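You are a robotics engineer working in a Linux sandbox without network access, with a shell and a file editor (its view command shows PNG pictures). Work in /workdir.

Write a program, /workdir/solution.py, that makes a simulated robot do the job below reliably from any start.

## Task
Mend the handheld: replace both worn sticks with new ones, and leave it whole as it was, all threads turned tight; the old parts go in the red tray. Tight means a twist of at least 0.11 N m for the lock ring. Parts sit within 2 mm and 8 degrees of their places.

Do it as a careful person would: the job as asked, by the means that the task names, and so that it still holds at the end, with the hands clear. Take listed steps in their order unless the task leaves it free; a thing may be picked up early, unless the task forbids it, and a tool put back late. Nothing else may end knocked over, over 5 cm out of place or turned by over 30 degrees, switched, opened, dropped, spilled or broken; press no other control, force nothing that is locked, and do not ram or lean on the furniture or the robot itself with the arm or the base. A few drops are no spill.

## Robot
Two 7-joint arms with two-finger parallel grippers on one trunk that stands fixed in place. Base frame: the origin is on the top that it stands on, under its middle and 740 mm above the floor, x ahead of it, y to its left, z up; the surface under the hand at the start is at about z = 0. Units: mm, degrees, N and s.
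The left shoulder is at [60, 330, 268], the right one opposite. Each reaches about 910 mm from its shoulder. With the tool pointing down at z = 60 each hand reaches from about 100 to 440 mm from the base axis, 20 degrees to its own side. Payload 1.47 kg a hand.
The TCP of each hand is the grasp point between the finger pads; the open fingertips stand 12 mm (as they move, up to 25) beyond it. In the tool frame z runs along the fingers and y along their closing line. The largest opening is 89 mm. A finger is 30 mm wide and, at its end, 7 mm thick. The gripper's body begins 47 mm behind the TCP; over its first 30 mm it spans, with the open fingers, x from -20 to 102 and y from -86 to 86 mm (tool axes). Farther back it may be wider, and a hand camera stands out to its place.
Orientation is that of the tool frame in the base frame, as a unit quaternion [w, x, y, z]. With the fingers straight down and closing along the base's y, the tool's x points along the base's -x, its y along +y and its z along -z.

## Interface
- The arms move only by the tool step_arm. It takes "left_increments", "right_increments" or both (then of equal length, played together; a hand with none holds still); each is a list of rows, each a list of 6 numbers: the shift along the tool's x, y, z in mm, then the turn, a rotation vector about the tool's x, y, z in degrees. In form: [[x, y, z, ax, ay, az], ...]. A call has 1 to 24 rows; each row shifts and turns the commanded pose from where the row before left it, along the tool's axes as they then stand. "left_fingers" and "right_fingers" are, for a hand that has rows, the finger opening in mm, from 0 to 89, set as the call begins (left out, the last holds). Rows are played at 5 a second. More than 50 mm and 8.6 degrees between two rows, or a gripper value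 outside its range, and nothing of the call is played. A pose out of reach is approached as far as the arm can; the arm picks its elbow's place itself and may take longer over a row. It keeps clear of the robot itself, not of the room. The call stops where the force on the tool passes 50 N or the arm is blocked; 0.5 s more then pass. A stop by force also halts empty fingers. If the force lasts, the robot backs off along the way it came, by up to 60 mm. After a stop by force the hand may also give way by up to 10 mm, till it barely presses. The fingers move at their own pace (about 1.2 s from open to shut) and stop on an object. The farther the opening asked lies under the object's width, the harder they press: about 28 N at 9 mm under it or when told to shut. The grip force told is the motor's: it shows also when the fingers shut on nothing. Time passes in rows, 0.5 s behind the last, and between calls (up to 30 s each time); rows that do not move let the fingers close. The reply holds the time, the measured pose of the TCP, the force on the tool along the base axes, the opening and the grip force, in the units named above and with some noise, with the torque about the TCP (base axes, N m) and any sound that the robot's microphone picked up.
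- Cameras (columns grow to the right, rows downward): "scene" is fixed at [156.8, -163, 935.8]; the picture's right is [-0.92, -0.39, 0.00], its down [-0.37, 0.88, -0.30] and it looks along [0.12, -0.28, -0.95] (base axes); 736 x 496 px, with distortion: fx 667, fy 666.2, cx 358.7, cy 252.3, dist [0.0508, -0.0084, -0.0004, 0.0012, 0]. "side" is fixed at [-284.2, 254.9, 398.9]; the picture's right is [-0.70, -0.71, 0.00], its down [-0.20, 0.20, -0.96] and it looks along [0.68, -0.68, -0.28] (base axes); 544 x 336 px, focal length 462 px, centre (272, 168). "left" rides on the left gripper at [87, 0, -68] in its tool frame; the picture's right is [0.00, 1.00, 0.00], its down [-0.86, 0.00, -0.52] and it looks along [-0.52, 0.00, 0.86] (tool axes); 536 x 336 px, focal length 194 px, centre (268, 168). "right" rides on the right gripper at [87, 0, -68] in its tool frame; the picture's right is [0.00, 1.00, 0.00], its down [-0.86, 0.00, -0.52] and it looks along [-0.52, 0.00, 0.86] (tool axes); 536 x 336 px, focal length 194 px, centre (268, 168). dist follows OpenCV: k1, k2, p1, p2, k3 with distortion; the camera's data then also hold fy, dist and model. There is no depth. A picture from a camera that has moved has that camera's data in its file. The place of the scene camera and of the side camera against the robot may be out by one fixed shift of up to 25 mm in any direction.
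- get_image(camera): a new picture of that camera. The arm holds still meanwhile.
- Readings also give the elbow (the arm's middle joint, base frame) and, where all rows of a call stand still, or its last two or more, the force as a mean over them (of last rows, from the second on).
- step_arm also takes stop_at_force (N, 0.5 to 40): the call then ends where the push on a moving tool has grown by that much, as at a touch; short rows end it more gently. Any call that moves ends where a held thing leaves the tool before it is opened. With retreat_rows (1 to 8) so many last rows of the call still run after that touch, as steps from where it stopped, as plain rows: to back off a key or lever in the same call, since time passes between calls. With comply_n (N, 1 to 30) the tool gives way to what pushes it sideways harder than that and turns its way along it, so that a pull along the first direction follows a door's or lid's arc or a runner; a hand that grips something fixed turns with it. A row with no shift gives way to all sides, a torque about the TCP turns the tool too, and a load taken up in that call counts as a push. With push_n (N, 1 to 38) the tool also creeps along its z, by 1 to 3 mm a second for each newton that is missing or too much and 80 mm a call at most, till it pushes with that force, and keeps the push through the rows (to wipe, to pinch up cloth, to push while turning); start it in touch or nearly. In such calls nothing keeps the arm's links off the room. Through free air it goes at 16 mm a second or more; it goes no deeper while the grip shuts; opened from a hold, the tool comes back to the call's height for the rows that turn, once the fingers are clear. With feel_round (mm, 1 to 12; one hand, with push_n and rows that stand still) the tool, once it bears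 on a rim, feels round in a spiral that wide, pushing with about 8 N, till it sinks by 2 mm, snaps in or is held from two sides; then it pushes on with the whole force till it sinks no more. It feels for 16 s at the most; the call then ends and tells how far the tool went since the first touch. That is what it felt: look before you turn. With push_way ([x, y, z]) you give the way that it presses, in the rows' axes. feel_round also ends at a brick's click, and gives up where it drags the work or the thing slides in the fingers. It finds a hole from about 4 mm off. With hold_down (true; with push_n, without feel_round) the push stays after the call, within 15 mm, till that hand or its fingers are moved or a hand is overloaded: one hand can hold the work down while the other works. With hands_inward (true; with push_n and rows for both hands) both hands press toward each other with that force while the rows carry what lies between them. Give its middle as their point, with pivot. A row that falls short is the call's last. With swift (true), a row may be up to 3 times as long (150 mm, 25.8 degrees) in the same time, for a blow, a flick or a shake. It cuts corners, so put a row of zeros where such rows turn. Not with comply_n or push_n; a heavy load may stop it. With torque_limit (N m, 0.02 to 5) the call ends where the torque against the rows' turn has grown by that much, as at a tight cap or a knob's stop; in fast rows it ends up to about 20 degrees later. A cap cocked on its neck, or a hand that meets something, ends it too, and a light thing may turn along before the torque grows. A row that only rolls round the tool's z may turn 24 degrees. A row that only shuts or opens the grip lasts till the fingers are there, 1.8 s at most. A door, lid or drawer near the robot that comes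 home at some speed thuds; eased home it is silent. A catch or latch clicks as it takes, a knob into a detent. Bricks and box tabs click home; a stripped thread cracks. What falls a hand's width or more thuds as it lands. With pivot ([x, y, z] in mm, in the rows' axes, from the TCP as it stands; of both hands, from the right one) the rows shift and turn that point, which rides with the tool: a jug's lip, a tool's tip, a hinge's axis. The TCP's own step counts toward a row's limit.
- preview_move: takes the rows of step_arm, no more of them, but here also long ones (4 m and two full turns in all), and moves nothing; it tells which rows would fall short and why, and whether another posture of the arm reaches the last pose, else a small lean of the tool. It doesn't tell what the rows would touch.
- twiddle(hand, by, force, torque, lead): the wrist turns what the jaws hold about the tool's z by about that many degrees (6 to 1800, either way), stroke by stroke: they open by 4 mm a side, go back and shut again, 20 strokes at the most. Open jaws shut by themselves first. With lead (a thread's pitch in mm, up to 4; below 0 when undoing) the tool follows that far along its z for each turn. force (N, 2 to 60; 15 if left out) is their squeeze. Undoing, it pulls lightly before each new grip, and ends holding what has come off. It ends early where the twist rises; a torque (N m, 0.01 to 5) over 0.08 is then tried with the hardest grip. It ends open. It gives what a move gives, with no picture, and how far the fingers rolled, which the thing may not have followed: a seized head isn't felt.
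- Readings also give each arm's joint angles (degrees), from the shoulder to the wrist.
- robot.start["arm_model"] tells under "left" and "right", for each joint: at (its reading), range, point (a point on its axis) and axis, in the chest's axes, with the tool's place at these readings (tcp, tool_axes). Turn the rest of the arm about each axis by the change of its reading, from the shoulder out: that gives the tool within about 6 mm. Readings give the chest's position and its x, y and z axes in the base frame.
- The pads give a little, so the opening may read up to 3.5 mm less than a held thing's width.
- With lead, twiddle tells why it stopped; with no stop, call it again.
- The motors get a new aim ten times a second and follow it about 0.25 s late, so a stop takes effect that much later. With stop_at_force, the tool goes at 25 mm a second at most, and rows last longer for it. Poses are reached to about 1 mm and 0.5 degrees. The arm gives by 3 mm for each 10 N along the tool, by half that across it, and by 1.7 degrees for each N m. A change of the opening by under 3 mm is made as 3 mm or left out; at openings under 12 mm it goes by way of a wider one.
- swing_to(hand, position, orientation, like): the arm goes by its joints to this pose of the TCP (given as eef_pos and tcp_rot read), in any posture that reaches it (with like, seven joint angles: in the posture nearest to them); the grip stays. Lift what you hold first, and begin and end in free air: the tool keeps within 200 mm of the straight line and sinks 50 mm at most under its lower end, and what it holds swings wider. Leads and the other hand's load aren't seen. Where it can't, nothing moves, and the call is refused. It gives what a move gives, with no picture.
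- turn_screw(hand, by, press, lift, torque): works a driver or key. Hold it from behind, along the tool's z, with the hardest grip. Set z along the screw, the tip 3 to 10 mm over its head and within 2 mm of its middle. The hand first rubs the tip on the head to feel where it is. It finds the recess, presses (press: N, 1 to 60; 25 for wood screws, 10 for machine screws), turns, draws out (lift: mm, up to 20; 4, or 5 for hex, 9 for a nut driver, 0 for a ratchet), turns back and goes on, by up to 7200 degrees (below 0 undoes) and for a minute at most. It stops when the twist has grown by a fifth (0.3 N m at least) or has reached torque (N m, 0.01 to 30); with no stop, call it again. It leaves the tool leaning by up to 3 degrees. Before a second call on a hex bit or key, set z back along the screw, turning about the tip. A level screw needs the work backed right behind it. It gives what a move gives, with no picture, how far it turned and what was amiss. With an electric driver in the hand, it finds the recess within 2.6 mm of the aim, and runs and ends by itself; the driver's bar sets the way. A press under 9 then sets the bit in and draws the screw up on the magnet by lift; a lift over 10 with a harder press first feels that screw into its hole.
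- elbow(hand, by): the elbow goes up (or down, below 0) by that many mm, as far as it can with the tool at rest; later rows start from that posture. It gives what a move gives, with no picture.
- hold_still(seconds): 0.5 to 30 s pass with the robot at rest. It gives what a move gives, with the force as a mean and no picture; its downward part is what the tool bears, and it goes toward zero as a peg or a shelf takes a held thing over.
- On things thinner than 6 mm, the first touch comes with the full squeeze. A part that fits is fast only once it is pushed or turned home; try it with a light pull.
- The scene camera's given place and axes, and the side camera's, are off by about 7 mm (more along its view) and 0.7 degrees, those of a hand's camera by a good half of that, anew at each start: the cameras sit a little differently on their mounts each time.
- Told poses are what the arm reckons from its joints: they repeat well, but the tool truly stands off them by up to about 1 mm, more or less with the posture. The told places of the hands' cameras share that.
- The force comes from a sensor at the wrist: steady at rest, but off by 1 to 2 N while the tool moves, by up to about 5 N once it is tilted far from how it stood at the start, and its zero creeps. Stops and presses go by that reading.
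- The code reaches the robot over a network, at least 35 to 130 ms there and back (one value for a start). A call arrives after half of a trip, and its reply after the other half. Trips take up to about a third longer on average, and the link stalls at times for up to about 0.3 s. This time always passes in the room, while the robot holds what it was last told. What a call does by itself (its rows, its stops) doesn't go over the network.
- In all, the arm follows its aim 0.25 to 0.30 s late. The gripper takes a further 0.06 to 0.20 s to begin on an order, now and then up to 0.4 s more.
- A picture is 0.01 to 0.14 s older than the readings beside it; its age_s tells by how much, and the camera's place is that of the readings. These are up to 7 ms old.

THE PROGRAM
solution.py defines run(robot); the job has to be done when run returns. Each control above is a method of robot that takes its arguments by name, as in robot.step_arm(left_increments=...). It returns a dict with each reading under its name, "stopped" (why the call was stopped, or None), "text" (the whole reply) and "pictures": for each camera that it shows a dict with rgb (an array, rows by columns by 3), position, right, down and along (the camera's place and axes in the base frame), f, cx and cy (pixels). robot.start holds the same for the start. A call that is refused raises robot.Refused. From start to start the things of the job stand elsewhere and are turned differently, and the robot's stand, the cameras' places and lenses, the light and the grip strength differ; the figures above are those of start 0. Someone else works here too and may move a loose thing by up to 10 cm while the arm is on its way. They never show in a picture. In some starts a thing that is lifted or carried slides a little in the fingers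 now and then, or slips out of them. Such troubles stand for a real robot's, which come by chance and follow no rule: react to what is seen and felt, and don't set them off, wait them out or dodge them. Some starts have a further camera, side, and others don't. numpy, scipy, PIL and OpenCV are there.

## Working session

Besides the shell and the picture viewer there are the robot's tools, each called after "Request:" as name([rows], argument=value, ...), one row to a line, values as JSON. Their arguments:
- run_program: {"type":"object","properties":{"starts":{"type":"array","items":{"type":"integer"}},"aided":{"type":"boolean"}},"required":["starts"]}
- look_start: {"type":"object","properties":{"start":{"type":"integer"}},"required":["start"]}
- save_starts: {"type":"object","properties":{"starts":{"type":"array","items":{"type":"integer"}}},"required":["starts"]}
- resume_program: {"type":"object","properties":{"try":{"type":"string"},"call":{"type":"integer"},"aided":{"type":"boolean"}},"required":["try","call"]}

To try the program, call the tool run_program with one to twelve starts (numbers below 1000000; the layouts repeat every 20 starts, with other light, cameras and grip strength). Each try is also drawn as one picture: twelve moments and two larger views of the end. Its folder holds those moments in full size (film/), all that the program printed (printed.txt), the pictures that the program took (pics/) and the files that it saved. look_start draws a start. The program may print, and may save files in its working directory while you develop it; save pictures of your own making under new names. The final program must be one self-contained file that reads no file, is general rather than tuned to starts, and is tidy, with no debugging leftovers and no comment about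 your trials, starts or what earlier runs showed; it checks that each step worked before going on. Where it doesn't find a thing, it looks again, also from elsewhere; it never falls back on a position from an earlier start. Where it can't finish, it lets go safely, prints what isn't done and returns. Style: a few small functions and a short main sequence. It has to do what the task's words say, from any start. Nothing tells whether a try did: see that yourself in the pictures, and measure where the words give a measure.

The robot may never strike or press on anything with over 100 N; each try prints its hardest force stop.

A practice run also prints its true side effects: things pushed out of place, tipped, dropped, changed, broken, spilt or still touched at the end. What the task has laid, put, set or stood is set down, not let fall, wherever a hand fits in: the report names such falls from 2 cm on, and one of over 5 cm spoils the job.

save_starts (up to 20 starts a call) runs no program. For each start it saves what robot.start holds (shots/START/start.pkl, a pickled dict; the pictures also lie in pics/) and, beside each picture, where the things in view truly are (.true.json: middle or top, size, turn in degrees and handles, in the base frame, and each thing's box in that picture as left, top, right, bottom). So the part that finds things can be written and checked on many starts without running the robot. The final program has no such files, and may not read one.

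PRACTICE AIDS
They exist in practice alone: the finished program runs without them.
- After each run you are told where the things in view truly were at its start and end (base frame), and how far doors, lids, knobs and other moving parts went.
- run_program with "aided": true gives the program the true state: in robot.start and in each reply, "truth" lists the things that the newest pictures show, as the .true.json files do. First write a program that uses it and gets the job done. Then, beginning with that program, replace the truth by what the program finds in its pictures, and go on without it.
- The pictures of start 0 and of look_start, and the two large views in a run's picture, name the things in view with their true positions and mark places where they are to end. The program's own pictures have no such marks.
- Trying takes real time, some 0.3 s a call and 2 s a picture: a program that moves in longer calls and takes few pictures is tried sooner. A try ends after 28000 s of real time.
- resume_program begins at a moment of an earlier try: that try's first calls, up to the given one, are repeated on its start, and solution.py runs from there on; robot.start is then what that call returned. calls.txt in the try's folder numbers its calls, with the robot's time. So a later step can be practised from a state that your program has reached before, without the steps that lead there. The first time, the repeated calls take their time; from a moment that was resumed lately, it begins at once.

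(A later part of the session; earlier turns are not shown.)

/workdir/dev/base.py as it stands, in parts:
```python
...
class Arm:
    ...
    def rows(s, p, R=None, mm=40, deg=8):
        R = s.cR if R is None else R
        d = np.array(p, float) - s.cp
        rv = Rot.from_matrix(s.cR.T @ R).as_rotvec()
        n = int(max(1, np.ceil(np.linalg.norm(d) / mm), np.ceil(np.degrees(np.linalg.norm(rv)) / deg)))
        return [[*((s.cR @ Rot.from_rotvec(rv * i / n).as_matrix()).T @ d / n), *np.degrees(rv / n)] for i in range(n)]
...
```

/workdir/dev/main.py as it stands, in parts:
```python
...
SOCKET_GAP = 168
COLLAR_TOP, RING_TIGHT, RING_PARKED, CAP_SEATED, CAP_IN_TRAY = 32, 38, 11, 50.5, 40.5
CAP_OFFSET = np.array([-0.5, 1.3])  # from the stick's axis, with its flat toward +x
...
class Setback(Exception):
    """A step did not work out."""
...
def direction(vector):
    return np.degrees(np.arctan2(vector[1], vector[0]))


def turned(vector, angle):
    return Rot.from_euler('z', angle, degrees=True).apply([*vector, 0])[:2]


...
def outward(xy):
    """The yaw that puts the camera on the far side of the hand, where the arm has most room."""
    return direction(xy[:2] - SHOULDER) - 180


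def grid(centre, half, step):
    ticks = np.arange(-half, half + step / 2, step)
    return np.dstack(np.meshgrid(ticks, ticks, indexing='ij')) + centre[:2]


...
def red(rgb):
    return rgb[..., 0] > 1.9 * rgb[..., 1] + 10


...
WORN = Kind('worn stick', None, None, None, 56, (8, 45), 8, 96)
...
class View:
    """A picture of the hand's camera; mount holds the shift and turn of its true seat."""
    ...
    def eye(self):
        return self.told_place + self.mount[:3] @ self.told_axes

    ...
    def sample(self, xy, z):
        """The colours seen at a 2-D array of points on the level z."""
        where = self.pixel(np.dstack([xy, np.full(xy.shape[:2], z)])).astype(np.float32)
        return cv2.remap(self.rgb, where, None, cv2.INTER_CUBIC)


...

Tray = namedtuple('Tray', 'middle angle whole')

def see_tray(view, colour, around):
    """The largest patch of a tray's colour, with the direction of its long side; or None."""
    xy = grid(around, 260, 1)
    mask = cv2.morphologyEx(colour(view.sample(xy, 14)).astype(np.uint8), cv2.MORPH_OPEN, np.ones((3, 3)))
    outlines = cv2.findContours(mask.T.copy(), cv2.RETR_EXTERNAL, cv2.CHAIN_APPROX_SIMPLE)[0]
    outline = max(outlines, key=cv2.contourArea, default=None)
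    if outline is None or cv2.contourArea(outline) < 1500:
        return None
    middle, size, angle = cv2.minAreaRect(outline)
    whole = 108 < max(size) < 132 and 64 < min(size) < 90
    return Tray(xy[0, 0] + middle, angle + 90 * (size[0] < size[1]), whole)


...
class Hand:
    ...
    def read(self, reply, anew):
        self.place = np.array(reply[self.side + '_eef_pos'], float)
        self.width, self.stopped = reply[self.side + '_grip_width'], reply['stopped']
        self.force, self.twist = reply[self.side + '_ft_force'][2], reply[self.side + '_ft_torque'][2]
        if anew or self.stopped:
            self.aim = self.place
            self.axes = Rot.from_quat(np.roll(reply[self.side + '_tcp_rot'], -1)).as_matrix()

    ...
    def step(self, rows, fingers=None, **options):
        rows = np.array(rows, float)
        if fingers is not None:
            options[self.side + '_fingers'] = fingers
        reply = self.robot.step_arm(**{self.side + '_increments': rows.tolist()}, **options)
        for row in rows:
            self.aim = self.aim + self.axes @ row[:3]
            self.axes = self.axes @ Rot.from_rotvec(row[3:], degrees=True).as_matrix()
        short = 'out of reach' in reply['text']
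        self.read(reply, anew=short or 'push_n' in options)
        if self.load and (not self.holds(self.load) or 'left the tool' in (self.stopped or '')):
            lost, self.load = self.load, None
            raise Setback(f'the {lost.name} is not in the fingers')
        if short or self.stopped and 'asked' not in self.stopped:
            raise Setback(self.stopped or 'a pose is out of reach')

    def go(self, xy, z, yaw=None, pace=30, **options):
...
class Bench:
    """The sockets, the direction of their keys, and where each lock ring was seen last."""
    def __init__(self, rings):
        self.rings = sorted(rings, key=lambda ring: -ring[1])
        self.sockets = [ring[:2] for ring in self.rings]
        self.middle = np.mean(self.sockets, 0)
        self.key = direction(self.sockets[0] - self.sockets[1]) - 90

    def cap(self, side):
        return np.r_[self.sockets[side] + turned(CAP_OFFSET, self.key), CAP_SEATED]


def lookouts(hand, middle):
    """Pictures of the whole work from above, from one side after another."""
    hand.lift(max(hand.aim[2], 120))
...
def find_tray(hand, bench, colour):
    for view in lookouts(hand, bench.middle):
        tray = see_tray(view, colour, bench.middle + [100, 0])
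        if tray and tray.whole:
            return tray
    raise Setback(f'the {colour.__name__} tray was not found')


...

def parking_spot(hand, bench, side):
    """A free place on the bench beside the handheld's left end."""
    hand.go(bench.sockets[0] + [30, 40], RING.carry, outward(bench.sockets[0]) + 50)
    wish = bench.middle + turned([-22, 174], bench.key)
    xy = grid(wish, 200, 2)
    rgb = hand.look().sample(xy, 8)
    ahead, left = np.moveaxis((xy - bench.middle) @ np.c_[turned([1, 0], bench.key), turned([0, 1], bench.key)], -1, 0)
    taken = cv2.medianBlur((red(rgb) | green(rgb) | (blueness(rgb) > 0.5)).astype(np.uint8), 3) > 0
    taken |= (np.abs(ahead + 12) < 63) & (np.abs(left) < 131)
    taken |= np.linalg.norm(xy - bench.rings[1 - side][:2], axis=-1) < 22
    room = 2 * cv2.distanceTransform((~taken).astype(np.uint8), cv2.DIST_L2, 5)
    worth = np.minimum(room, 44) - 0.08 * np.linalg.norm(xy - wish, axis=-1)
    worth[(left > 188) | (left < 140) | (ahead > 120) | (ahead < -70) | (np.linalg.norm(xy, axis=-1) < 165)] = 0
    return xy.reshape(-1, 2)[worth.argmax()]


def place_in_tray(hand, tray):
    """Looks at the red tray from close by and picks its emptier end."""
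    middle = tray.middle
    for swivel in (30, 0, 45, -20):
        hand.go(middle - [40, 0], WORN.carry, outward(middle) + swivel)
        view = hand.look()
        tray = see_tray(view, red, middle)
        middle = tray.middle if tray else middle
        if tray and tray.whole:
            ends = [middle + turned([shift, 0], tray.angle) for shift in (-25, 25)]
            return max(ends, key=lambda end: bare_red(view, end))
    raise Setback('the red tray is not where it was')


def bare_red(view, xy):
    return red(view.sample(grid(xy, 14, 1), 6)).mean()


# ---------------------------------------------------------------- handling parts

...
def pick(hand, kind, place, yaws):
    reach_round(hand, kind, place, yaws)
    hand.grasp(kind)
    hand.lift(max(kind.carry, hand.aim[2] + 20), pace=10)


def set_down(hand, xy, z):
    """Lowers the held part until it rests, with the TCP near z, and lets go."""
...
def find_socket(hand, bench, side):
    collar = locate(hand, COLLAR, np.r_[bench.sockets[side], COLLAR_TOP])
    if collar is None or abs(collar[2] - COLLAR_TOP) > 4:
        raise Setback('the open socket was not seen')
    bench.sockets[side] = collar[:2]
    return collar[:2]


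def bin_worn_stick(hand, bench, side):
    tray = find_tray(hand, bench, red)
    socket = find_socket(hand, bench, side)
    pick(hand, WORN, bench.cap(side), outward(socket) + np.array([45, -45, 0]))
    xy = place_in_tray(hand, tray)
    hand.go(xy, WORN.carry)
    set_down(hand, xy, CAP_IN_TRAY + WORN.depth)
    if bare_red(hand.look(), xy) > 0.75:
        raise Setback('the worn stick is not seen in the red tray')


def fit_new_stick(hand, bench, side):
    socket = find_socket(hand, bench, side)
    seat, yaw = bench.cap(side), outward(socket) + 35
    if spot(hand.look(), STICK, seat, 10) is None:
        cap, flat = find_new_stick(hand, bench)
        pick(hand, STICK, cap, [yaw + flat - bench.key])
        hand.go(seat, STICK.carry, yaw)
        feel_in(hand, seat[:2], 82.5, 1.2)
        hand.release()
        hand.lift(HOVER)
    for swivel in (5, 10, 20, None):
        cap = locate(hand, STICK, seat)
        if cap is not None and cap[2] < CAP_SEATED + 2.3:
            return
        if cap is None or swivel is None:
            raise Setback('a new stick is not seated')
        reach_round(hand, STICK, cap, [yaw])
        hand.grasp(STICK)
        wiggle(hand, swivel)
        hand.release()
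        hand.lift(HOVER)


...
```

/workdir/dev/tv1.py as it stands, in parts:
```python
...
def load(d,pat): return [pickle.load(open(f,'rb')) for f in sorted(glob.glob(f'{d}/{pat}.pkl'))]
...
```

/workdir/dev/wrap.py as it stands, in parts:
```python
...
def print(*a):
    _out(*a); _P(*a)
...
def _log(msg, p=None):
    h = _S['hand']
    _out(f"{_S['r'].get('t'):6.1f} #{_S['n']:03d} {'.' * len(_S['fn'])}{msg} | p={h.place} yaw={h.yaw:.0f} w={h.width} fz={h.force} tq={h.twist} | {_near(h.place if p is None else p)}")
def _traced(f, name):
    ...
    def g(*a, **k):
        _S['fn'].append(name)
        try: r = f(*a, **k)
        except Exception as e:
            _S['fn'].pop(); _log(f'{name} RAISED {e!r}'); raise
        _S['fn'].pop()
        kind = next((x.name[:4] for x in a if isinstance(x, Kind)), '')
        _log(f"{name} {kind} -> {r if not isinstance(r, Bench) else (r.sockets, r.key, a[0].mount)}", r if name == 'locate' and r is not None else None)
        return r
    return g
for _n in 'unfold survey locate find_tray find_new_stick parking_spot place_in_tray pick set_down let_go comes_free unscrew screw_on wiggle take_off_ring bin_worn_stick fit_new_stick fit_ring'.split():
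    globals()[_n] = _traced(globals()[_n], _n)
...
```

```bash
cd /workdir; python - <<'EOF'
s=open('dev/main.py').read()
def rep(a,b,n=1):
    global s
    assert s.count(a)==n,(s.count(a),a)
    s=s.replace(a,b)
rep("""        rows = np.array(rows, float)
""","""        rows = np.array(rows, float)
        rows[:, :3] = np.diff(rows[:, :3].cumsum(0).round(1), axis=0, prepend=0)  # shifts count in tenths
""")
rep("Tray = namedtuple('Tray', 'middle angle whole')","Tray = namedtuple('Tray', 'middle angle whole bare view')")
rep("return Tray(xy[0, 0] + middle, angle + 90 * (size[0] < size[1]), whole)","return Tray(xy[0, 0] + middle, angle + 90 * (size[0] < size[1]), whole, int(mask.sum()), view)")
rep("""        self.key = direction(self.sockets[0] - self.sockets[1]) - 90
""","""        self.key = direction(self.sockets[0] - self.sockets[1]) - 90
        self.tray_before = {}

    def covers(self, xy, margin=0):
        \"\"\"Whether points lie on the handheld or within a margin of it.\"\"\"
        ahead, left = ((xy - self.middle) @ turned(axis, self.key) for axis in np.eye(2))
        return (np.abs(ahead + 12) < 45 + margin) & (np.abs(left) < 113 + margin)
""")
a=s.index("def bin_worn_stick"); b=s.index("def fit_new_stick")
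s=s[:a]+'''def bin_worn_stick(hand, bench, side):
    """Ends when the worn stick covers a part of the red tray, whether it was in its socket or has fallen."""
    for _ in range(3):
        tray = find_tray(hand, bench, red)
        before = bench.tray_before.setdefault(side, tray)
        if tray.bare < before.bare - 450:
            return
        place = newcomer(before.view, tray.view, bench, side)
        if place is None:
            find_socket(hand, bench, side)
            place = bench.cap(side)
        pick(hand, WORN, place, outward(place) + np.array([45, -45, 0]))
        xy = place_in_tray(hand, tray)
        hand.go(xy, WORN.carry)
        set_down(hand, xy, CAP_IN_TRAY + WORN.depth)
    raise Setback('the worn stick is not seen in the red tray')


'''+s[b:]
rep("""def parking_spot(""",'''def newcomer(before, now, bench, side):
    """The place of a thing, away from this side's socket, that one of two like views shows; or None."""
    xy = grid(bench.middle + [80, 0], 220, 2)
    tops = np.where(bench.covers(xy), CAP_SEATED, LYING)
    old, new = (np.log(cv2.blur(np.abs(view.sample(xy, tops - 10)), (2, 2)) + 15) for view in (before, now))
    changed = np.abs(new - old - np.median(new - old, (0, 1))).max(-1) > 0.25
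    changed &= np.linalg.norm(xy - bench.sockets[side], axis=-1) > 25
    share = cv2.GaussianBlur(changed.astype(np.float32), (0, 0), 6)
    return np.dstack([xy, tops]).reshape(-1, 3)[share.argmax()] if share.max() > 0.25 else None


def parking_spot(''')
rep("COLLAR_TOP, RING_TIGHT, RING_PARKED, CAP_SEATED, CAP_IN_TRAY = 32, 38, 11, 50.5, 40.5","COLLAR_TOP, RING_TIGHT, RING_PARKED, CAP_SEATED, CAP_IN_TRAY, LYING = 32, 38, 11, 50.5, 40.5, 22")
rep("    taken |= (np.abs(ahead + 12) < 63) & (np.abs(left) < 131)\n","    taken |= bench.covers(xy, 18)\n")
rep("return max(ends, key=lambda end: bare_red(view, end))","return max(ends, key=lambda end: red(view.sample(grid(end, 14, 1), 6)).mean())")
a=s.index("def bare_red"); b=s.index("# ---------------------------------------------------------------- handling")
s=s[:a]+s[b:]
open('dev/main.py','w').write(s)
w=open('dev/wrap.py').read()
w=w.replace("""_log(f"{name} {kind} -> {r if not""","""_log(f"{name} {kind} -> {r[:4] if isinstance(r, Tray) else r if not""").replace("'unfold survey","'newcomer unfold survey")
open('dev/wrap.py','w').write(w)
EOF
cat > dev/tv5.py <<'EOF'
import sys,glob,pickle,numpy as np,cv2
sys.path.insert(0,'dev'); import main as M
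def V(f):
    r=pickle.load(open(f,'rb')); return M.View(r['pic'],r['mount']), r
def bench(r):
    mid=r['p'][:2]-[70,20]; return M.Bench([np.r_[mid+[0,84],38],np.r_[mid-[0,84],38]])
for d in sorted(glob.glob('runs/032_*'))+['runs/029_start219','runs/029_start222']:
    fs=sorted(glob.glob(d+'/*find_tray.pkl')); vs=[V(f) for f in fs]
    b=bench(vs[0][1])
    print(d[5:],[M.newcomer(a[0],c[0],b,min(i,1)) for i,(a,c) in enumerate(zip(vs,vs[1:]))],[np.round(x['centre']) for x in vs[1][1]['truth'] if x['name']=='worn stick'])
EOF
python dev/tv5.py | sed 's/array//g' | cut -c1-200; python - <<'EOF'
import json,glob
t=json.load(open(glob.glob('/workdir/shots/0/pics/*scene*.true.json')[0]))
for x in (t if isinstance(t,list) else t.get('things',t)):
    if x['name'] in('handheld','green tray','red tray','new stick'): print({k:v for k,v in x.items() if k in('name','size','centre','top')})
EOF
```

```text
032_start219 [([ 352.8, -402.7,   22. ])] [([ 351., -396.,   22.]), ([ 240., -339.,   32.])]
032_start222 [([ 407.7, -280.4,   22. ]), None, None, None] [([ 402., -276.,   21.]), ([ 240., -290.,   32.])]
032_start231 [([ 304.2, -445. ,   22. ])] [([ 299., -436.,   22.]), ([ 189., -389.,   32.])]
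032_start240 [([ 378.1, -441.8,   22. ])] [([ 376., -440.,   22.]), ([ 240., -390.,   32.])]
032_start241 [([ 394.3, -299.3,   22. ])] [([ 391., -295.,   22.]), ([ 240., -289.,   32.])]
032_start242 [([ 412.9, -266.6,   22. ])] [([ 412., -265.,   22.]), ([ 241., -289.,   32.])]
032_start243 [([ 417.3, -454.6,   22. ])] [([ 413., -449.,   22.]), ([ 291., -389.,   32.])]
032_start244 [([ 341.6, -308.1,   22. ])] [([ 340., -305.,   22.]), ([ 240., -289.,   32.])]
032_start245 [([ 416.8, -384.6,   22. ])] [([ 412., -382.,   22.]), ([ 290., -339.,   32.])]
032_start246 [([ 415.8, -354.2,   22. ])] [([ 413., -350.,   22.]), ([ 290., -288.,   32.])]
032_start247 [([ 401.3, -394.9,   22. ])] [([ 400., -389.,   22.]), ([ 290., -390.,   32.])]
032_start248 [([ 388. , -333.8,   22. ])] [([ 386., -330.,   22.]), ([ 291., -288.,   32.])]
029_start219 [([ 352.9, -402.5,   22. ]), None, ([ 164.9, -294.5,   22. ]), ([ 182.9, -304.5,   22. ]), None] [([ 351., -398.,   22.]), ([ 247., -353.,   33.])]
029_start222 [([ 420.4, -271.4,   22. ]), None, None, None, None] [([ 415., -266.,   22.]), ([ 240., -279.,   37.])]
{'name': 'new stick', 'centre': [344.0, -170.0, 22.0], 'size': [29.0, 25.0, 36.0]}
{'name': 'new stick', 'centre': [363.0, -220.0, 22.0], 'size': [29.0, 25.0, 36.0]}
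{'name': 'red tray', 'top': [378.0, -414.0, 4.0], 'size': [110.0, 68.0]}
{'name': 'green tray', 'centre': [355.0, -194.0, 6.0], 'size': [116.0, 70.0, 12.0]}
{'name': 'handheld', 'centre': [230.0, -305.0, 20.0], 'size': [230.0, 94.0, 24.0]}
```

```bash
cd /workdir; cat dev/main.py dev/wrap.py > solution.py; python -c "import solution"
```

```text
(no output)
```

Request:
run_program(starts=[249,250,251,252,253,254,255,256,257,258,259,262])

```text
start 249: the program ran to its end; ended at 482 s after 337 calls; force stops 0; side effects: none; picture: runs/035_start249/film.png
truly, at the start (base frame, mm): new stick middle [394.0, -142.0, 22.0], turned -90.0 degrees; new stick middle [394.0, -196.0, 22.0], turned -90.0 degrees; lock ring middle [292.0, -171.0, 33.0], turned -90.0 degrees; lock ring middle [292.0, -339.0, 33.0], turned -90.0 degrees; worn stick middle [290.0, -171.0, 32.0], turned -90.0 degrees; worn stick middle [290.0, -339.0, 32.0], turned -90.0 degrees; red tray top [407.0, -310.0, 4.0], turned -90.0 degrees; drift logger middle [488.0, 102.0, 33.0], turned -90.0 degrees; blue plug middle [370.0, -4.0, 6.0], turned -180.0 degrees; red plug middle [327.0, -4.0, 6.0], turned -180.0 degrees; wiring chart middle [636.0, 185.0, 133.0], turned -90.0 degrees; green tray middle [396.0, -169.0, 6.0], turned -90.0 degrees; leaflet middle [583.0, -265.0, 133.0], turned -96.0 degrees; yellow plug middle [284.0, -4.0, 6.0], turned -180.0 degrees; handheld middle [280.0, -255.0, 20.0], turned -90.0 degrees; red tray middle [407.0, -310.0, 9.0], turned -90.0 degrees
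truly, at the end (base frame, mm): new stick middle [291.0, -171.0, 32.0], turned -89.0 degrees; new stick middle [289.0, -339.0, 32.0], turned -91.0 degrees; lock ring middle [293.0, -171.0, 33.0], turned -57.0 degrees; lock ring middle [291.0, -339.0, 33.0], turned -63.0 degrees; worn stick middle [406.0, -337.0, 22.0], turned -136.0 degrees; worn stick middle [406.0, -287.0, 22.0], turned -98.0 degrees; red tray top [407.0, -310.0, 4.0], turned -90.0 degrees; handheld middle [280.0, -255.0, 20.0], turned -90.0 degrees; red tray middle [407.0, -310.0, 9.0], turned -90.0 degrees; green tray middle [396.0, -169.0, 6.0], turned -90.0 degrees; leaflet middle [583.0, -265.0, 133.0], turned -96.0 degrees; stick jig middle [488.0, 268.0, 45.0], turned -90.0 degrees; yellow plug middle [284.0, -4.0, 6.0], turned -180.0 degrees; red plug middle [327.0, -4.0, 6.0], turned -180.0 degrees; green plug middle [241.0, -4.0, 6.0], turned -180.0 degrees; blue plug middle [370.0, -4.0, 6.0], turned -180.0 degrees
Both sticks are replaced and both lock rings are tight.

start 250: the program ran to its end; ended at 488 s after 340 calls; force stops 0; side effects: none; picture: runs/035_start250/film.png
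truly, at the start (base frame, mm): new stick middle [383.0, -161.0, 22.0], turned -90.0 degrees; new stick middle [383.0, -215.0, 22.0], turned -90.0 degrees; lock ring middle [242.0, -221.0, 33.0], turned -90.0 degrees; lock ring middle [242.0, -389.0, 33.0], turned -90.0 degrees; worn stick middle [240.0, -221.0, 32.0], turned -90.0 degrees; worn stick middle [240.0, -389.0, 32.0], turned -90.0 degrees; red tray top [384.0, -391.0, 4.0], turned 31.0 degrees; red tray middle [384.0, -391.0, 9.0], turned 31.0 degrees; handheld middle [230.0, -305.0, 20.0], turned -90.0 degrees; drift logger middle [438.0, 52.0, 33.0], turned -90.0 degrees; wiring chart middle [586.0, 135.0, 133.0], turned -90.0 degrees; leaflet middle [581.0, -369.0, 133.0], turned -90.0 degrees; blue plug middle [320.0, -54.0, 6.0], turned -180.0 degrees; stick jig middle [438.0, 218.0, 45.0], turned -90.0 degrees; green tray middle [385.0, -188.0, 6.0], turned -90.0 degrees; red plug middle [277.0, -54.0, 6.0], turned -180.0 degrees
truly, at the end (base frame, mm): new stick middle [241.0, -221.0, 32.0], turned -91.0 degrees; new stick middle [239.0, -389.0, 32.0], turned -92.0 degrees; lock ring middle [243.0, -221.0, 33.0], turned -60.0 degrees; lock ring middle [241.0, -389.0, 33.0], turned -57.0 degrees; worn stick middle [361.0, -405.0, 22.0], turned -146.0 degrees; worn stick middle [404.0, -381.0, 22.0], turned -98.0 degrees; red tray top [384.0, -391.0, 4.0], turned 31.0 degrees; handheld middle [230.0, -305.0, 20.0], turned -90.0 degrees; red tray middle [384.0, -391.0, 9.0], turned 31.0 degrees; green tray middle [385.0, -188.0, 6.0], turned -90.0 degrees; leaflet middle [581.0, -369.0, 133.0], turned -90.0 degrees; stick jig middle [438.0, 218.0, 45.0], turned -90.0 degrees; yellow plug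 middle [234.0, -54.0, 6.0], turned -180.0 degrees; red plug middle [277.0, -54.0, 6.0], turned -180.0 degrees; green plug middle [191.0, -54.0, 6.0], turned -180.0 degrees; blue plug middle [320.0, -54.0, 6.0], turned -180.0 degrees
Both sticks are replaced and both lock rings are tight.

start 251: the program ran to its end; ended at 14 s after 10 calls; force stops 2, the hardest at 59 N; side effects: hh new tipped; picture: runs/035_start251/film.png
truly, at the start (base frame, mm): new stick middle [295.0, -164.0, 22.0], turned -86.0 degrees; new stick middle [299.0, -218.0, 22.0], turned -86.0 degrees; lock ring middle [192.0, -221.0, 33.0], turned -90.0 degrees; lock ring middle [192.0, -389.0, 33.0], turned -90.0 degrees; worn stick middle [190.0, -221.0, 32.0], turned -90.0 degrees; worn stick middle [190.0, -389.0, 32.0], turned -90.0 degrees; red tray top [301.0, -410.0, 4.0], turned -90.0 degrees; leaflet middle [464.0, -340.0, 133.0], turned -88.0 degrees; drift logger middle [388.0, 52.0, 33.0], turned -90.0 degrees; wiring chart middle [536.0, 135.0, 133.0], turned -90.0 degrees; blue plug middle [270.0, -55.0, 6.0], turned -180.0 degrees; green tray middle [299.0, -191.0, 6.0], turned -86.0 degrees; red plug middle [227.0, -55.0, 6.0], turned -180.0 degrees; stick jig middle [388.0, 218.0, 45.0], turned -90.0 degrees; red tray middle [301.0, -410.0, 9.0], turned -90.0 degrees; yellow plug middle [184.0, -55.0, 6.0], turned -180.0 degrees
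truly, at the end (base frame, mm): new stick middle [227.0, -177.0, 22.0], turned -166.0 degrees; new stick middle [245.0, -244.0, 31.0], turned -85.0 degrees; lock ring middle [192.0, -221.0, 33.0], turned -90.0 degrees; lock ring middle [192.0, -389.0, 33.0], turned -90.0 degrees; worn stick middle [190.0, -221.0, 32.0], turned -90.0 degrees; worn stick middle [190.0, -389.0, 32.0], turned -90.0 degrees; red tray top [284.0, -419.0, 4.0], turned -85.0 degrees; drift logger middle [388.0, 52.0, 33.0], turned -90.0 degrees; green tray middle [268.0, -205.0, 32.0], turned -86.0 degrees; blue plug middle [270.0, -55.0, 6.0], turned -180.0 degrees; wiring chart middle [528.0, 129.0, 133.0], turned -92.0 degrees; leaflet middle [414.0, -352.0, 133.0], turned -75.0 degrees; red plug middle [227.0, -55.0, 6.0], turned -180.0 degrees; stick jig middle [388.0, 218.0, 45.0], turned -90.0 degrees; handheld middle [180.0, -305.0, 20.0], turned -90.0 degrees; red tray middle [284.0, -419.0, 9.0], turned -85.0 degrees
Stopped: row 1 steps farther than a row can; nothing moved. Not done: take_off_ring (left), take_off_ring (right), bin_worn_stick (left), bin_worn_stick (right), fit_new_stick (left), fit_new_stick (right), fit_ring (left), fit_ring (right)
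The hand could not be lifted clear: row 1 steps farther than a row can; nothing moved

start 252: the program ran to its end; ended at 516 s after 345 calls; force stops 0; side effects: none; picture: runs/035_start252/film.png
truly, at the start (base frame, mm): new stick middle [348.0, -74.0, 22.0], turned -85.0 degrees; new stick middle [353.0, -127.0, 22.0], turned -85.0 degrees; lock ring middle [242.0, -121.0, 33.0], turned -90.0 degrees; lock ring middle [242.0, -289.0, 33.0], turned -90.0 degrees; worn stick middle [240.0, -121.0, 32.0], turned -90.0 degrees; worn stick middle [240.0, -289.0, 32.0], turned -90.0 degrees; red tray top [378.0, -336.0, 4.0], turned -109.0 degrees; green tray middle [353.0, -100.0, 6.0], turned -85.0 degrees; blue plug middle [320.0, 46.0, 6.0], turned -180.0 degrees; red tray middle [378.0, -336.0, 9.0], turned -109.0 degrees; red plug middle [277.0, 46.0, 6.0], turned -180.0 degrees; leaflet middle [559.0, -251.0, 133.0], turned -92.0 degrees; handheld middle [230.0, -205.0, 20.0], turned -90.0 degrees; drift logger middle [438.0, 152.0, 33.0], turned -90.0 degrees; yellow plug middle [234.0, 46.0, 6.0], turned -180.0 degrees; green plug middle [191.0, 46.0, 6.0], turned -180.0 degrees
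truly, at the end (base frame, mm): new stick middle [240.0, -288.0, 32.0], turned -90.0 degrees; new stick middle [241.0, -120.0, 32.0], turned -90.0 degrees; lock ring middle [243.0, -121.0, 33.0], turned -63.0 degrees; lock ring middle [241.0, -289.0, 33.0], turned -53.0 degrees; worn stick middle [366.0, -360.0, 22.0], turned -155.0 degrees; worn stick middle [384.0, -314.0, 22.0], turned -117.0 degrees; red tray top [378.0, -336.0, 4.0], turned -109.0 degrees; handheld middle [230.0, -204.0, 20.0], turned -90.0 degrees; red tray middle [378.0, -336.0, 9.0], turned -109.0 degrees; green tray middle [353.0, -100.0, 6.0], turned -85.0 degrees; leaflet middle [559.0, -251.0, 133.0], turned -92.0 degrees; stick jig middle [438.0, 318.0, 45.0], turned -90.0 degrees; drift logger middle [438.0, 152.0, 33.0], turned -90.0 degrees; yellow plug middle [234.0, 46.0, 6.0], turned -180.0 degrees; red plug middle [277.0, 46.0, 6.0], turned -180.0 degrees; wiring chart middle [586.0, 235.0, 133.0], turned -90.0 degrees
Both sticks are replaced and both lock rings are tight.

start 253: the program ran to its end; ended at 494 s after 337 calls; force stops 0; side effects: none; picture: runs/035_start253/film.png
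truly, at the start (base frame, mm): new stick middle [305.0, -76.0, 22.0], turned -93.0 degrees; new stick middle [302.0, -130.0, 22.0], turned -93.0 degrees; lock ring middle [192.0, -121.0, 33.0], turned -90.0 degrees; lock ring middle [192.0, -289.0, 33.0], turned -90.0 degrees; worn stick middle [190.0, -121.0, 32.0], turned -90.0 degrees; worn stick middle [190.0, -289.0, 32.0], turned -90.0 degrees; red tray top [289.0, -251.0, 4.0], turned -80.0 degrees; leaflet middle [475.0, -247.0, 133.0], turned -86.0 degrees; red tray middle [289.0, -251.0, 9.0], turned -80.0 degrees; green tray middle [305.0, -103.0, 6.0], turned -93.0 degrees; drift logger middle [388.0, 152.0, 33.0], turned -90.0 degrees; blue plug middle [270.0, 45.0, 6.0], turned -180.0 degrees; wiring chart middle [536.0, 235.0, 133.0], turned -90.0 degrees; red plug middle [227.0, 45.0, 6.0], turned -180.0 degrees; handheld middle [180.0, -205.0, 20.0], turned -90.0 degrees; yellow plug middle [184.0, 45.0, 6.0], turned -180.0 degrees
truly, at the end (base frame, mm): new stick middle [189.0, -288.0, 32.0], turned -91.0 degrees; new stick middle [190.0, -121.0, 32.0], turned -90.0 degrees; lock ring middle [193.0, -121.0, 33.0], turned -37.0 degrees; lock ring middle [191.0, -289.0, 33.0], turned -60.0 degrees; worn stick middle [291.0, -277.0, 22.0], turned -143.0 degrees; worn stick middle [282.0, -229.0, 22.0], turned -104.0 degrees; red tray top [289.0, -251.0, 4.0], turned -80.0 degrees; handheld middle [180.0, -205.0, 20.0], turned -90.0 degrees; red tray middle [289.0, -251.0, 9.0], turned -80.0 degrees; green tray middle [305.0, -103.0, 6.0], turned -93.0 degrees; leaflet middle [475.0, -247.0, 133.0], turned -86.0 degrees; stick jig middle [388.0, 318.0, 45.0], turned -90.0 degrees; wiring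 chart middle [536.0, 235.0, 133.0], turned -90.0 degrees; drift logger middle [388.0, 152.0, 33.0], turned -90.0 degrees; yellow plug middle [184.0, 45.0, 6.0], turned -180.0 degrees; red plug middle [227.0, 45.0, 6.0], turned -180.0 degrees
Both sticks are replaced and both lock rings are tight.

start 254: the program ran to its end; ended at 512 s after 342 calls; force stops 0; side effects: none; picture: runs/035_start254/film.png
truly, at the start (base frame, mm): new stick middle [383.0, -72.0, 22.0], turned -71.0 degrees; new stick middle [400.0, -124.0, 22.0], turned -71.0 degrees; lock ring middle [242.0, -121.0, 33.0], turned -90.0 degrees; lock ring middle [242.0, -289.0, 33.0], turned -90.0 degrees; worn stick middle [240.0, -121.0, 32.0], turned -90.0 degrees; worn stick middle [240.0, -289.0, 32.0], turned -90.0 degrees; red tray top [368.0, -250.0, 4.0], turned 52.0 degrees; leaflet middle [571.0, -264.0, 133.0], turned -92.0 degrees; green tray middle [393.0, -97.0, 6.0], turned -71.0 degrees; red tray middle [368.0, -250.0, 9.0], turned 52.0 degrees; blue plug middle [320.0, 46.0, 6.0], turned -180.0 degrees; red plug middle [277.0, 46.0, 6.0], turned -180.0 degrees; handheld middle [230.0, -205.0, 20.0], turned -90.0 degrees; drift logger middle [438.0, 152.0, 33.0], turned -90.0 degrees; yellow plug middle [234.0, 46.0, 6.0], turned -180.0 degrees; green plug middle [191.0, 46.0, 6.0], turned -180.0 degrees
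truly, at the end (base frame, mm): new stick middle [240.0, -289.0, 32.0], turned -91.0 degrees; new stick middle [241.0, -121.0, 32.0], turned -91.0 degrees; lock ring middle [243.0, -121.0, 33.0], turned -61.0 degrees; lock ring middle [241.0, -289.0, 33.0], turned -59.0 degrees; worn stick middle [349.0, -271.0, 22.0], turned -140.0 degrees; worn stick middle [381.0, -232.0, 22.0], turned -104.0 degrees; red tray top [368.0, -250.0, 4.0], turned 52.0 degrees; handheld middle [230.0, -204.0, 20.0], turned -90.0 degrees; red tray middle [368.0, -250.0, 9.0], turned 52.0 degrees; green tray middle [393.0, -97.0, 6.0], turned -71.0 degrees; leaflet middle [571.0, -264.0, 133.0], turned -92.0 degrees; stick jig middle [438.0, 318.0, 45.0], turned -90.0 degrees; drift logger middle [438.0, 152.0, 33.0], turned -90.0 degrees; yellow plug middle [234.0, 46.0, 6.0], turned -180.0 degrees; wiring chart middle [586.0, 235.0, 133.0], turned -90.0 degrees; red plug middle [277.0, 46.0, 6.0], turned -180.0 degrees
Both sticks are replaced and both lock rings are tight.

start 255: the program ran to its end; ended at 499 s after 337 calls; force stops 0; side effects: none; picture: runs/035_start255/film.png
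truly, at the start (base frame, mm): new stick middle [341.0, -77.0, 22.0], turned -83.0 degrees; new stick middle [348.0, -131.0, 22.0], turned -83.0 degrees; lock ring middle [242.0, -121.0, 33.0], turned -90.0 degrees; lock ring middle [242.0, -289.0, 33.0], turned -90.0 degrees; worn stick middle [240.0, -121.0, 32.0], turned -90.0 degrees; worn stick middle [240.0, -289.0, 32.0], turned -90.0 degrees; red tray top [357.0, -260.0, 4.0], turned -90.0 degrees; red tray middle [357.0, -260.0, 9.0], turned -90.0 degrees; handheld middle [230.0, -205.0, 20.0], turned -90.0 degrees; leaflet middle [514.0, -226.0, 133.0], turned -88.0 degrees; drift logger middle [438.0, 152.0, 33.0], turned -90.0 degrees; blue plug middle [320.0, 46.0, 6.0], turned -180.0 degrees; green tray middle [346.0, -104.0, 6.0], turned -83.0 degrees; wiring chart middle [586.0, 235.0, 133.0], turned -90.0 degrees; red plug middle [277.0, 46.0, 6.0], turned -180.0 degrees; yellow plug middle [234.0, 46.0, 6.0], turned -180.0 degrees
truly, at the end (base frame, mm): new stick middle [239.0, -289.0, 32.0], turned -90.0 degrees; new stick middle [241.0, -121.0, 32.0], turned -89.0 degrees; lock ring middle [243.0, -121.0, 33.0], turned -61.0 degrees; lock ring middle [242.0, -289.0, 33.0], turned -61.0 degrees; worn stick middle [355.0, -286.0, 22.0], turned -141.0 degrees; worn stick middle [355.0, -238.0, 22.0], turned -104.0 degrees; red tray top [357.0, -260.0, 4.0], turned -90.0 degrees; handheld middle [230.0, -205.0, 20.0], turned -90.0 degrees; red tray middle [357.0, -260.0, 9.0], turned -90.0 degrees; green tray middle [346.0, -104.0, 6.0], turned -83.0 degrees; leaflet middle [514.0, -226.0, 133.0], turned -88.0 degrees; stick jig middle [438.0, 318.0, 45.0], turned -90.0 degrees; drift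 logger middle [438.0, 152.0, 33.0], turned -90.0 degrees; yellow plug middle [234.0, 46.0, 6.0], turned -180.0 degrees; wiring chart middle [586.0, 235.0, 133.0], turned -90.0 degrees; red plug middle [277.0, 46.0, 6.0], turned -180.0 degrees
Both sticks are replaced and both lock rings are tight.

start 256: the program ran to its end; ended at 483 s after 337 calls; force stops 0; side effects: none; picture: runs/035_start256/film.png
truly, at the start (base frame, mm): new stick middle [407.0, -118.0, 22.0], turned -98.0 degrees; new stick middle [399.0, -172.0, 22.0], turned -98.0 degrees; lock ring middle [292.0, -171.0, 33.0], turned -90.0 degrees; lock ring middle [292.0, -339.0, 33.0], turned -90.0 degrees; worn stick middle [290.0, -171.0, 32.0], turned -90.0 degrees; worn stick middle [290.0, -339.0, 32.0], turned -90.0 degrees; red tray top [396.0, -337.0, 4.0], turned -94.0 degrees; blue plug middle [370.0, -4.0, 6.0], turned -180.0 degrees; drift logger middle [488.0, 102.0, 33.0], turned -90.0 degrees; green tray middle [405.0, -145.0, 6.0], turned -98.0 degrees; red plug middle [327.0, -4.0, 6.0], turned -180.0 degrees; leaflet middle [571.0, -261.0, 133.0], turned -87.0 degrees; yellow plug middle [284.0, -4.0, 6.0], turned -180.0 degrees; green plug middle [241.0, -4.0, 6.0], turned -180.0 degrees; wiring chart middle [636.0, 185.0, 133.0], turned -90.0 degrees; handheld middle [280.0, -255.0, 20.0], turned -90.0 degrees
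truly, at the end (base frame, mm): new stick middle [290.0, -339.0, 32.0], turned -89.0 degrees; new stick middle [290.0, -171.0, 32.0], turned -90.0 degrees; lock ring middle [293.0, -171.0, 33.0], turned -58.0 degrees; lock ring middle [291.0, -339.0, 33.0], turned -63.0 degrees; worn stick middle [391.0, -362.0, 22.0], turned -141.0 degrees; worn stick middle [396.0, -315.0, 22.0], turned -104.0 degrees; red tray top [396.0, -337.0, 4.0], turned -94.0 degrees; handheld middle [280.0, -255.0, 20.0], turned -90.0 degrees; red tray middle [396.0, -337.0, 9.0], turned -94.0 degrees; green tray middle [405.0, -145.0, 6.0], turned -98.0 degrees; leaflet middle [571.0, -261.0, 133.0], turned -87.0 degrees; stick jig middle [488.0, 268.0, 45.0], turned -90.0 degrees; yellow plug middle [284.0, -4.0, 6.0], turned -180.0 degrees; red plug middle [327.0, -4.0, 6.0], turned -180.0 degrees; green plug middle [241.0, -4.0, 6.0], turned -180.0 degrees; blue plug middle [370.0, -4.0, 6.0], turned -180.0 degrees
Both sticks are replaced and both lock rings are tight.

start 257: the program ran to its end; ended at 497 s after 333 calls; force stops 0; side effects: none; picture: runs/035_start257/film.png
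truly, at the start (base frame, mm): new stick middle [360.0, -78.0, 22.0], turned -97.0 degrees; new stick middle [353.0, -131.0, 22.0], turned -97.0 degrees; lock ring middle [242.0, -121.0, 33.0], turned -90.0 degrees; lock ring middle [242.0, -289.0, 33.0], turned -90.0 degrees; worn stick middle [240.0, -121.0, 32.0], turned -90.0 degrees; worn stick middle [240.0, -289.0, 32.0], turned -90.0 degrees; red tray top [363.0, -280.0, 4.0], turned -86.0 degrees; leaflet middle [537.0, -216.0, 133.0], turned -94.0 degrees; green tray middle [358.0, -105.0, 6.0], turned -97.0 degrees; blue plug middle [320.0, 46.0, 6.0], turned -180.0 degrees; red plug middle [277.0, 46.0, 6.0], turned -180.0 degrees; drift logger middle [438.0, 152.0, 33.0], turned -90.0 degrees; yellow plug middle [234.0, 46.0, 6.0], turned -180.0 degrees; red tray middle [363.0, -280.0, 9.0], turned -86.0 degrees; handheld middle [230.0, -205.0, 20.0], turned -90.0 degrees; green plug middle [191.0, 46.0, 6.0], turned -180.0 degrees
truly, at the end (base frame, mm): new stick middle [239.0, -289.0, 32.0], turned -91.0 degrees; new stick middle [241.0, -122.0, 32.0], turned -91.0 degrees; lock ring middle [243.0, -121.0, 33.0], turned -63.0 degrees; lock ring middle [241.0, -289.0, 33.0], turned -59.0 degrees; worn stick middle [362.0, -306.0, 22.0], turned -145.0 degrees; worn stick middle [358.0, -257.0, 22.0], turned -108.0 degrees; red tray top [363.0, -280.0, 4.0], turned -86.0 degrees; handheld middle [230.0, -205.0, 20.0], turned -90.0 degrees; red tray middle [363.0, -280.0, 9.0], turned -86.0 degrees; green tray middle [358.0, -105.0, 6.0], turned -97.0 degrees; leaflet middle [537.0, -216.0, 133.0], turned -94.0 degrees; stick jig middle [438.0, 318.0, 45.0], turned -90.0 degrees; drift logger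 middle [438.0, 152.0, 33.0], turned -90.0 degrees; yellow plug middle [234.0, 46.0, 6.0], turned -180.0 degrees; wiring chart middle [586.0, 235.0, 133.0], turned -90.0 degrees; red plug middle [277.0, 46.0, 6.0], turned -180.0 degrees
Both sticks are replaced and both lock rings are tight.

start 258: the program ran to its end; ended at 524 s after 356 calls; force stops 0; side effects: none; picture: runs/035_start258/film.png
truly, at the start (base frame, mm): new stick middle [360.0, -188.0, 22.0], turned -99.0 degrees; new stick middle [352.0, -242.0, 22.0], turned -99.0 degrees; lock ring middle [242.0, -171.0, 33.0], turned -90.0 degrees; lock ring middle [242.0, -339.0, 33.0], turned -90.0 degrees; worn stick middle [240.0, -171.0, 32.0], turned -90.0 degrees; worn stick middle [240.0, -339.0, 32.0], turned -90.0 degrees; red tray top [354.0, -376.0, 4.0], turned 81.0 degrees; red tray middle [354.0, -376.0, 9.0], turned 81.0 degrees; handheld middle [230.0, -255.0, 20.0], turned -90.0 degrees; drift logger middle [438.0, 102.0, 33.0], turned -90.0 degrees; leaflet middle [523.0, -255.0, 133.0], turned -91.0 degrees; green tray middle [358.0, -215.0, 6.0], turned -99.0 degrees; wiring chart middle [586.0, 185.0, 133.0], turned -90.0 degrees; blue plug middle [320.0, -4.0, 6.0], turned -180.0 degrees; red plug middle [277.0, -4.0, 6.0], turned -180.0 degrees; yellow plug middle [234.0, -4.0, 6.0], turned -180.0 degrees
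truly, at the end (base frame, mm): new stick middle [241.0, -170.0, 32.0], turned -90.0 degrees; new stick middle [240.0, -338.0, 32.0], turned -90.0 degrees; lock ring middle [243.0, -171.0, 33.0], turned -48.0 degrees; lock ring middle [241.0, -339.0, 33.0], turned -55.0 degrees; worn stick middle [346.0, -402.0, 22.0], turned -155.0 degrees; worn stick middle [356.0, -353.0, 22.0], turned -111.0 degrees; red tray top [354.0, -376.0, 4.0], turned 81.0 degrees; handheld middle [230.0, -254.0, 20.0], turned -90.0 degrees; red tray middle [354.0, -376.0, 9.0], turned 81.0 degrees; green tray middle [358.0, -215.0, 6.0], turned -99.0 degrees; leaflet middle [523.0, -255.0, 133.0], turned -91.0 degrees; stick jig middle [438.0, 268.0, 45.0], turned -90.0 degrees; yellow plug middle [234.0, -4.0, 6.0], turned -180.0 degrees; red plug middle [277.0, -4.0, 6.0], turned -180.0 degrees; green plug middle [191.0, -4.0, 6.0], turned -180.0 degrees; blue plug middle [320.0, -4.0, 6.0], turned -180.0 degrees
fit_ring: the lock ring is not in the fingers
Both sticks are replaced and both lock rings are tight.

start 259: the program ran to its end; ended at 488 s after 335 calls; force stops 0; side effects: none; picture: runs/035_start259/film.png
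truly, at the start (base frame, mm): new stick middle [373.0, -160.0, 22.0], turned -97.0 degrees; new stick middle [367.0, -214.0, 22.0], turned -97.0 degrees; lock ring middle [242.0, -171.0, 33.0], turned -90.0 degrees; lock ring middle [242.0, -339.0, 33.0], turned -90.0 degrees; worn stick middle [240.0, -171.0, 32.0], turned -90.0 degrees; worn stick middle [240.0, -339.0, 32.0], turned -90.0 degrees; red tray top [351.0, -372.0, 4.0], turned 94.0 degrees; drift logger middle [438.0, 102.0, 33.0], turned -90.0 degrees; blue plug middle [320.0, -4.0, 6.0], turned -180.0 degrees; green tray middle [372.0, -187.0, 6.0], turned -97.0 degrees; wiring chart middle [586.0, 185.0, 133.0], turned -90.0 degrees; red plug middle [277.0, -4.0, 6.0], turned -180.0 degrees; red tray middle [351.0, -372.0, 9.0], turned 94.0 degrees; yellow plug middle [234.0, -4.0, 6.0], turned -180.0 degrees; handheld middle [230.0, -255.0, 20.0], turned -90.0 degrees; leaflet middle [527.0, -318.0, 133.0], turned -90.0 degrees
truly, at the end (base frame, mm): new stick middle [241.0, -171.0, 32.0], turned -90.0 degrees; new stick middle [239.0, -339.0, 32.0], turned -90.0 degrees; lock ring middle [243.0, -171.0, 33.0], turned -58.0 degrees; lock ring middle [241.0, -339.0, 33.0], turned -59.0 degrees; worn stick middle [350.0, -397.0, 22.0], turned -154.0 degrees; worn stick middle [348.0, -349.0, 22.0], turned -110.0 degrees; red tray top [351.0, -372.0, 4.0], turned 94.0 degrees; handheld middle [230.0, -255.0, 20.0], turned -90.0 degrees; red tray middle [351.0, -372.0, 9.0], turned 94.0 degrees; green tray middle [372.0, -187.0, 6.0], turned -97.0 degrees; leaflet middle [527.0, -318.0, 133.0], turned -90.0 degrees; stick jig middle [438.0, 268.0, 45.0], turned -90.0 degrees; yellow plug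 middle [234.0, -4.0, 6.0], turned -180.0 degrees; red plug middle [277.0, -4.0, 6.0], turned -180.0 degrees; green plug middle [191.0, -4.0, 6.0], turned -180.0 degrees; blue plug middle [320.0, -4.0, 6.0], turned -180.0 degrees
Both sticks are replaced and both lock rings are tight.

start 262: the program ran to its end; ended at 484 s after 343 calls; force stops 0; side effects: none; picture: runs/035_start262/film.png
truly, at the start (base frame, mm): new stick middle [352.0, -82.0, 22.0], turned -71.0 degrees; new stick middle [369.0, -133.0, 22.0], turned -71.0 degrees; lock ring middle [242.0, -121.0, 33.0], turned -90.0 degrees; lock ring middle [242.0, -289.0, 33.0], turned -90.0 degrees; worn stick middle [240.0, -121.0, 32.0], turned -90.0 degrees; worn stick middle [240.0, -289.0, 32.0], turned -90.0 degrees; red tray top [394.0, -251.0, 4.0], turned 149.0 degrees; green tray middle [362.0, -107.0, 6.0], turned -71.0 degrees; leaflet middle [584.0, -235.0, 133.0], turned -90.0 degrees; blue plug middle [320.0, 46.0, 6.0], turned -180.0 degrees; drift logger middle [438.0, 152.0, 33.0], turned -90.0 degrees; red plug middle [277.0, 46.0, 6.0], turned -180.0 degrees; red tray middle [394.0, -251.0, 9.0], turned 149.0 degrees; yellow plug middle [234.0, 46.0, 6.0], turned -180.0 degrees; wiring chart middle [586.0, 235.0, 133.0], turned -90.0 degrees; handheld middle [230.0, -205.0, 20.0], turned -90.0 degrees
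truly, at the end (base frame, mm): new stick middle [240.0, -288.0, 32.0], turned -90.0 degrees; new stick middle [241.0, -120.0, 32.0], turned -90.0 degrees; lock ring middle [243.0, -121.0, 33.0], turned -36.0 degrees; lock ring middle [241.0, -289.0, 33.0], turned -55.0 degrees; worn stick middle [414.0, -265.0, 22.0], turned -140.0 degrees; worn stick middle [371.0, -242.0, 22.0], turned -104.0 degrees; red tray top [394.0, -251.0, 4.0], turned 149.0 degrees; handheld middle [230.0, -204.0, 20.0], turned -90.0 degrees; red tray middle [394.0, -251.0, 9.0], turned 149.0 degrees; green tray middle [362.0, -107.0, 6.0], turned -71.0 degrees; stick jig middle [438.0, 318.0, 45.0], turned -90.0 degrees; leaflet middle [584.0, -235.0, 133.0], turned -90.0 degrees; drift logger middle [438.0, 152.0, 33.0], turned -90.0 degrees; yellow plug middle [234.0, 46.0, 6.0], turned -180.0 degrees; red plug middle [277.0, 46.0, 6.0], turned -180.0 degrees; wiring chart middle [586.0, 235.0, 133.0], turned -90.0 degrees
Both sticks are replaced and both lock rings are tight.
```

```bash
cd /workdir; cut -c1-330 runs/035_start251/log.txt; cat runs/035_start251/calls.txt; ls runs/035_start251 runs/035_start251/pics runs/035_start251/film; grep -B2 -A2 RAISED runs/035_start258/log.txt | cut -c1-200 | head -8
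```

```text
  10.2 #000 .!! stopped (right hand): the force on the tool passed its limit at 56 N (the readings are from after the stop); the commanded pose is now the measured one [] | p=[565.7 -56.9 282.6] yaw=25 w=55.9 fz=0.1 tq=0.03 | 
  13.9 #000 .!! stopped (right hand): the force on the tool passed its limit at 59 N (the readings are from after the stop); the commanded pose is now the measured one [] | p=[430.7 -98.6 243.3] yaw=20 w=58.8 fz=0.7 tq=0.0 | 
  13.9 #000 unfold RAISED Refused('row 1 steps farther than a row can; nothing moved') | p=[430.7 -98.6 243.3] yaw=20 w=58.8 fz=0.7 tq=0.0 | 
Stopped: row 1 steps farther than a row can; nothing moved. Not done: take_off_ring (left), take_off_ring (right), bin_worn_stick (left), bin_worn_stick (right), fit_new_stick (left), fit_new_stick (right), fit_ring (left), fit_ring (right)
  13.9 #000 let_go RAISED Refused('row 1 steps farther than a row can; nothing moved') | p=[430.7 -98.6 243.3] yaw=20 w=58.8 fz=0.7 tq=0.0 | 
The hand could not be lifted clear: row 1 steps farther than a row can; nothing moved
1 1.6 s step_arm
2 4.9 s step_arm
3 6.2 s step_arm
4 8.2 s swing_to
5 10.2 s swing_to
6 11.9 s swing_to
7 12.8 s swing_to
8 13.9 s swing_to
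runs/035_start251:
calls.txt
film
film.png
log.txt
pics
printed.txt
solution.py

runs/035_start251/film:
00_0s.png
01_0s.png
02_6s.png
03_6s.png
04_6s.png
05_6s.png
06_12s.png
07_12s.png
08_12s.png
09_12s.png
10_14s.png
11_14s.png

runs/035_start251/pics:
000_left.json
000_left.png
000_right.json
000_right.png
000_scene.json
000_scene.png
000_side.json
000_side.png
 400.1 #052 .take_off_ring  -> [281.6 -69.2   9.8] | p=[281.4 -68.1  84.7] yaw=-85 w=55.5 fz=0.2 tq=0.01 | 
 405.3 #052 ..touch  -> 27.6 | p=[281.4 -68.8  27.6] yaw=-130 w=55.5 fz=0.1 tq=0.01 | 
 406.6 #052 .pick RAISED Setback('the lock ring is not in the fingers') | p=[281.3 -68.8  27.5] yaw=-130 w=29.5 fz=0.2 tq=0.02 | 
 406.6 #052 fit_ring RAISED Setback('the lock ring is not in the fingers') | p=[281.3 -68.8  27.5] yaw=-130 w=29.5 fz=0.2 tq=0.02 | 
fit_ring: the lock ring is not in the fingers
 408.8 #052 let_go  -> None | p=[280.9 -69.2  85.4] yaw=-130 w=47.5 fz=-0.1 tq=0.0 | 
```

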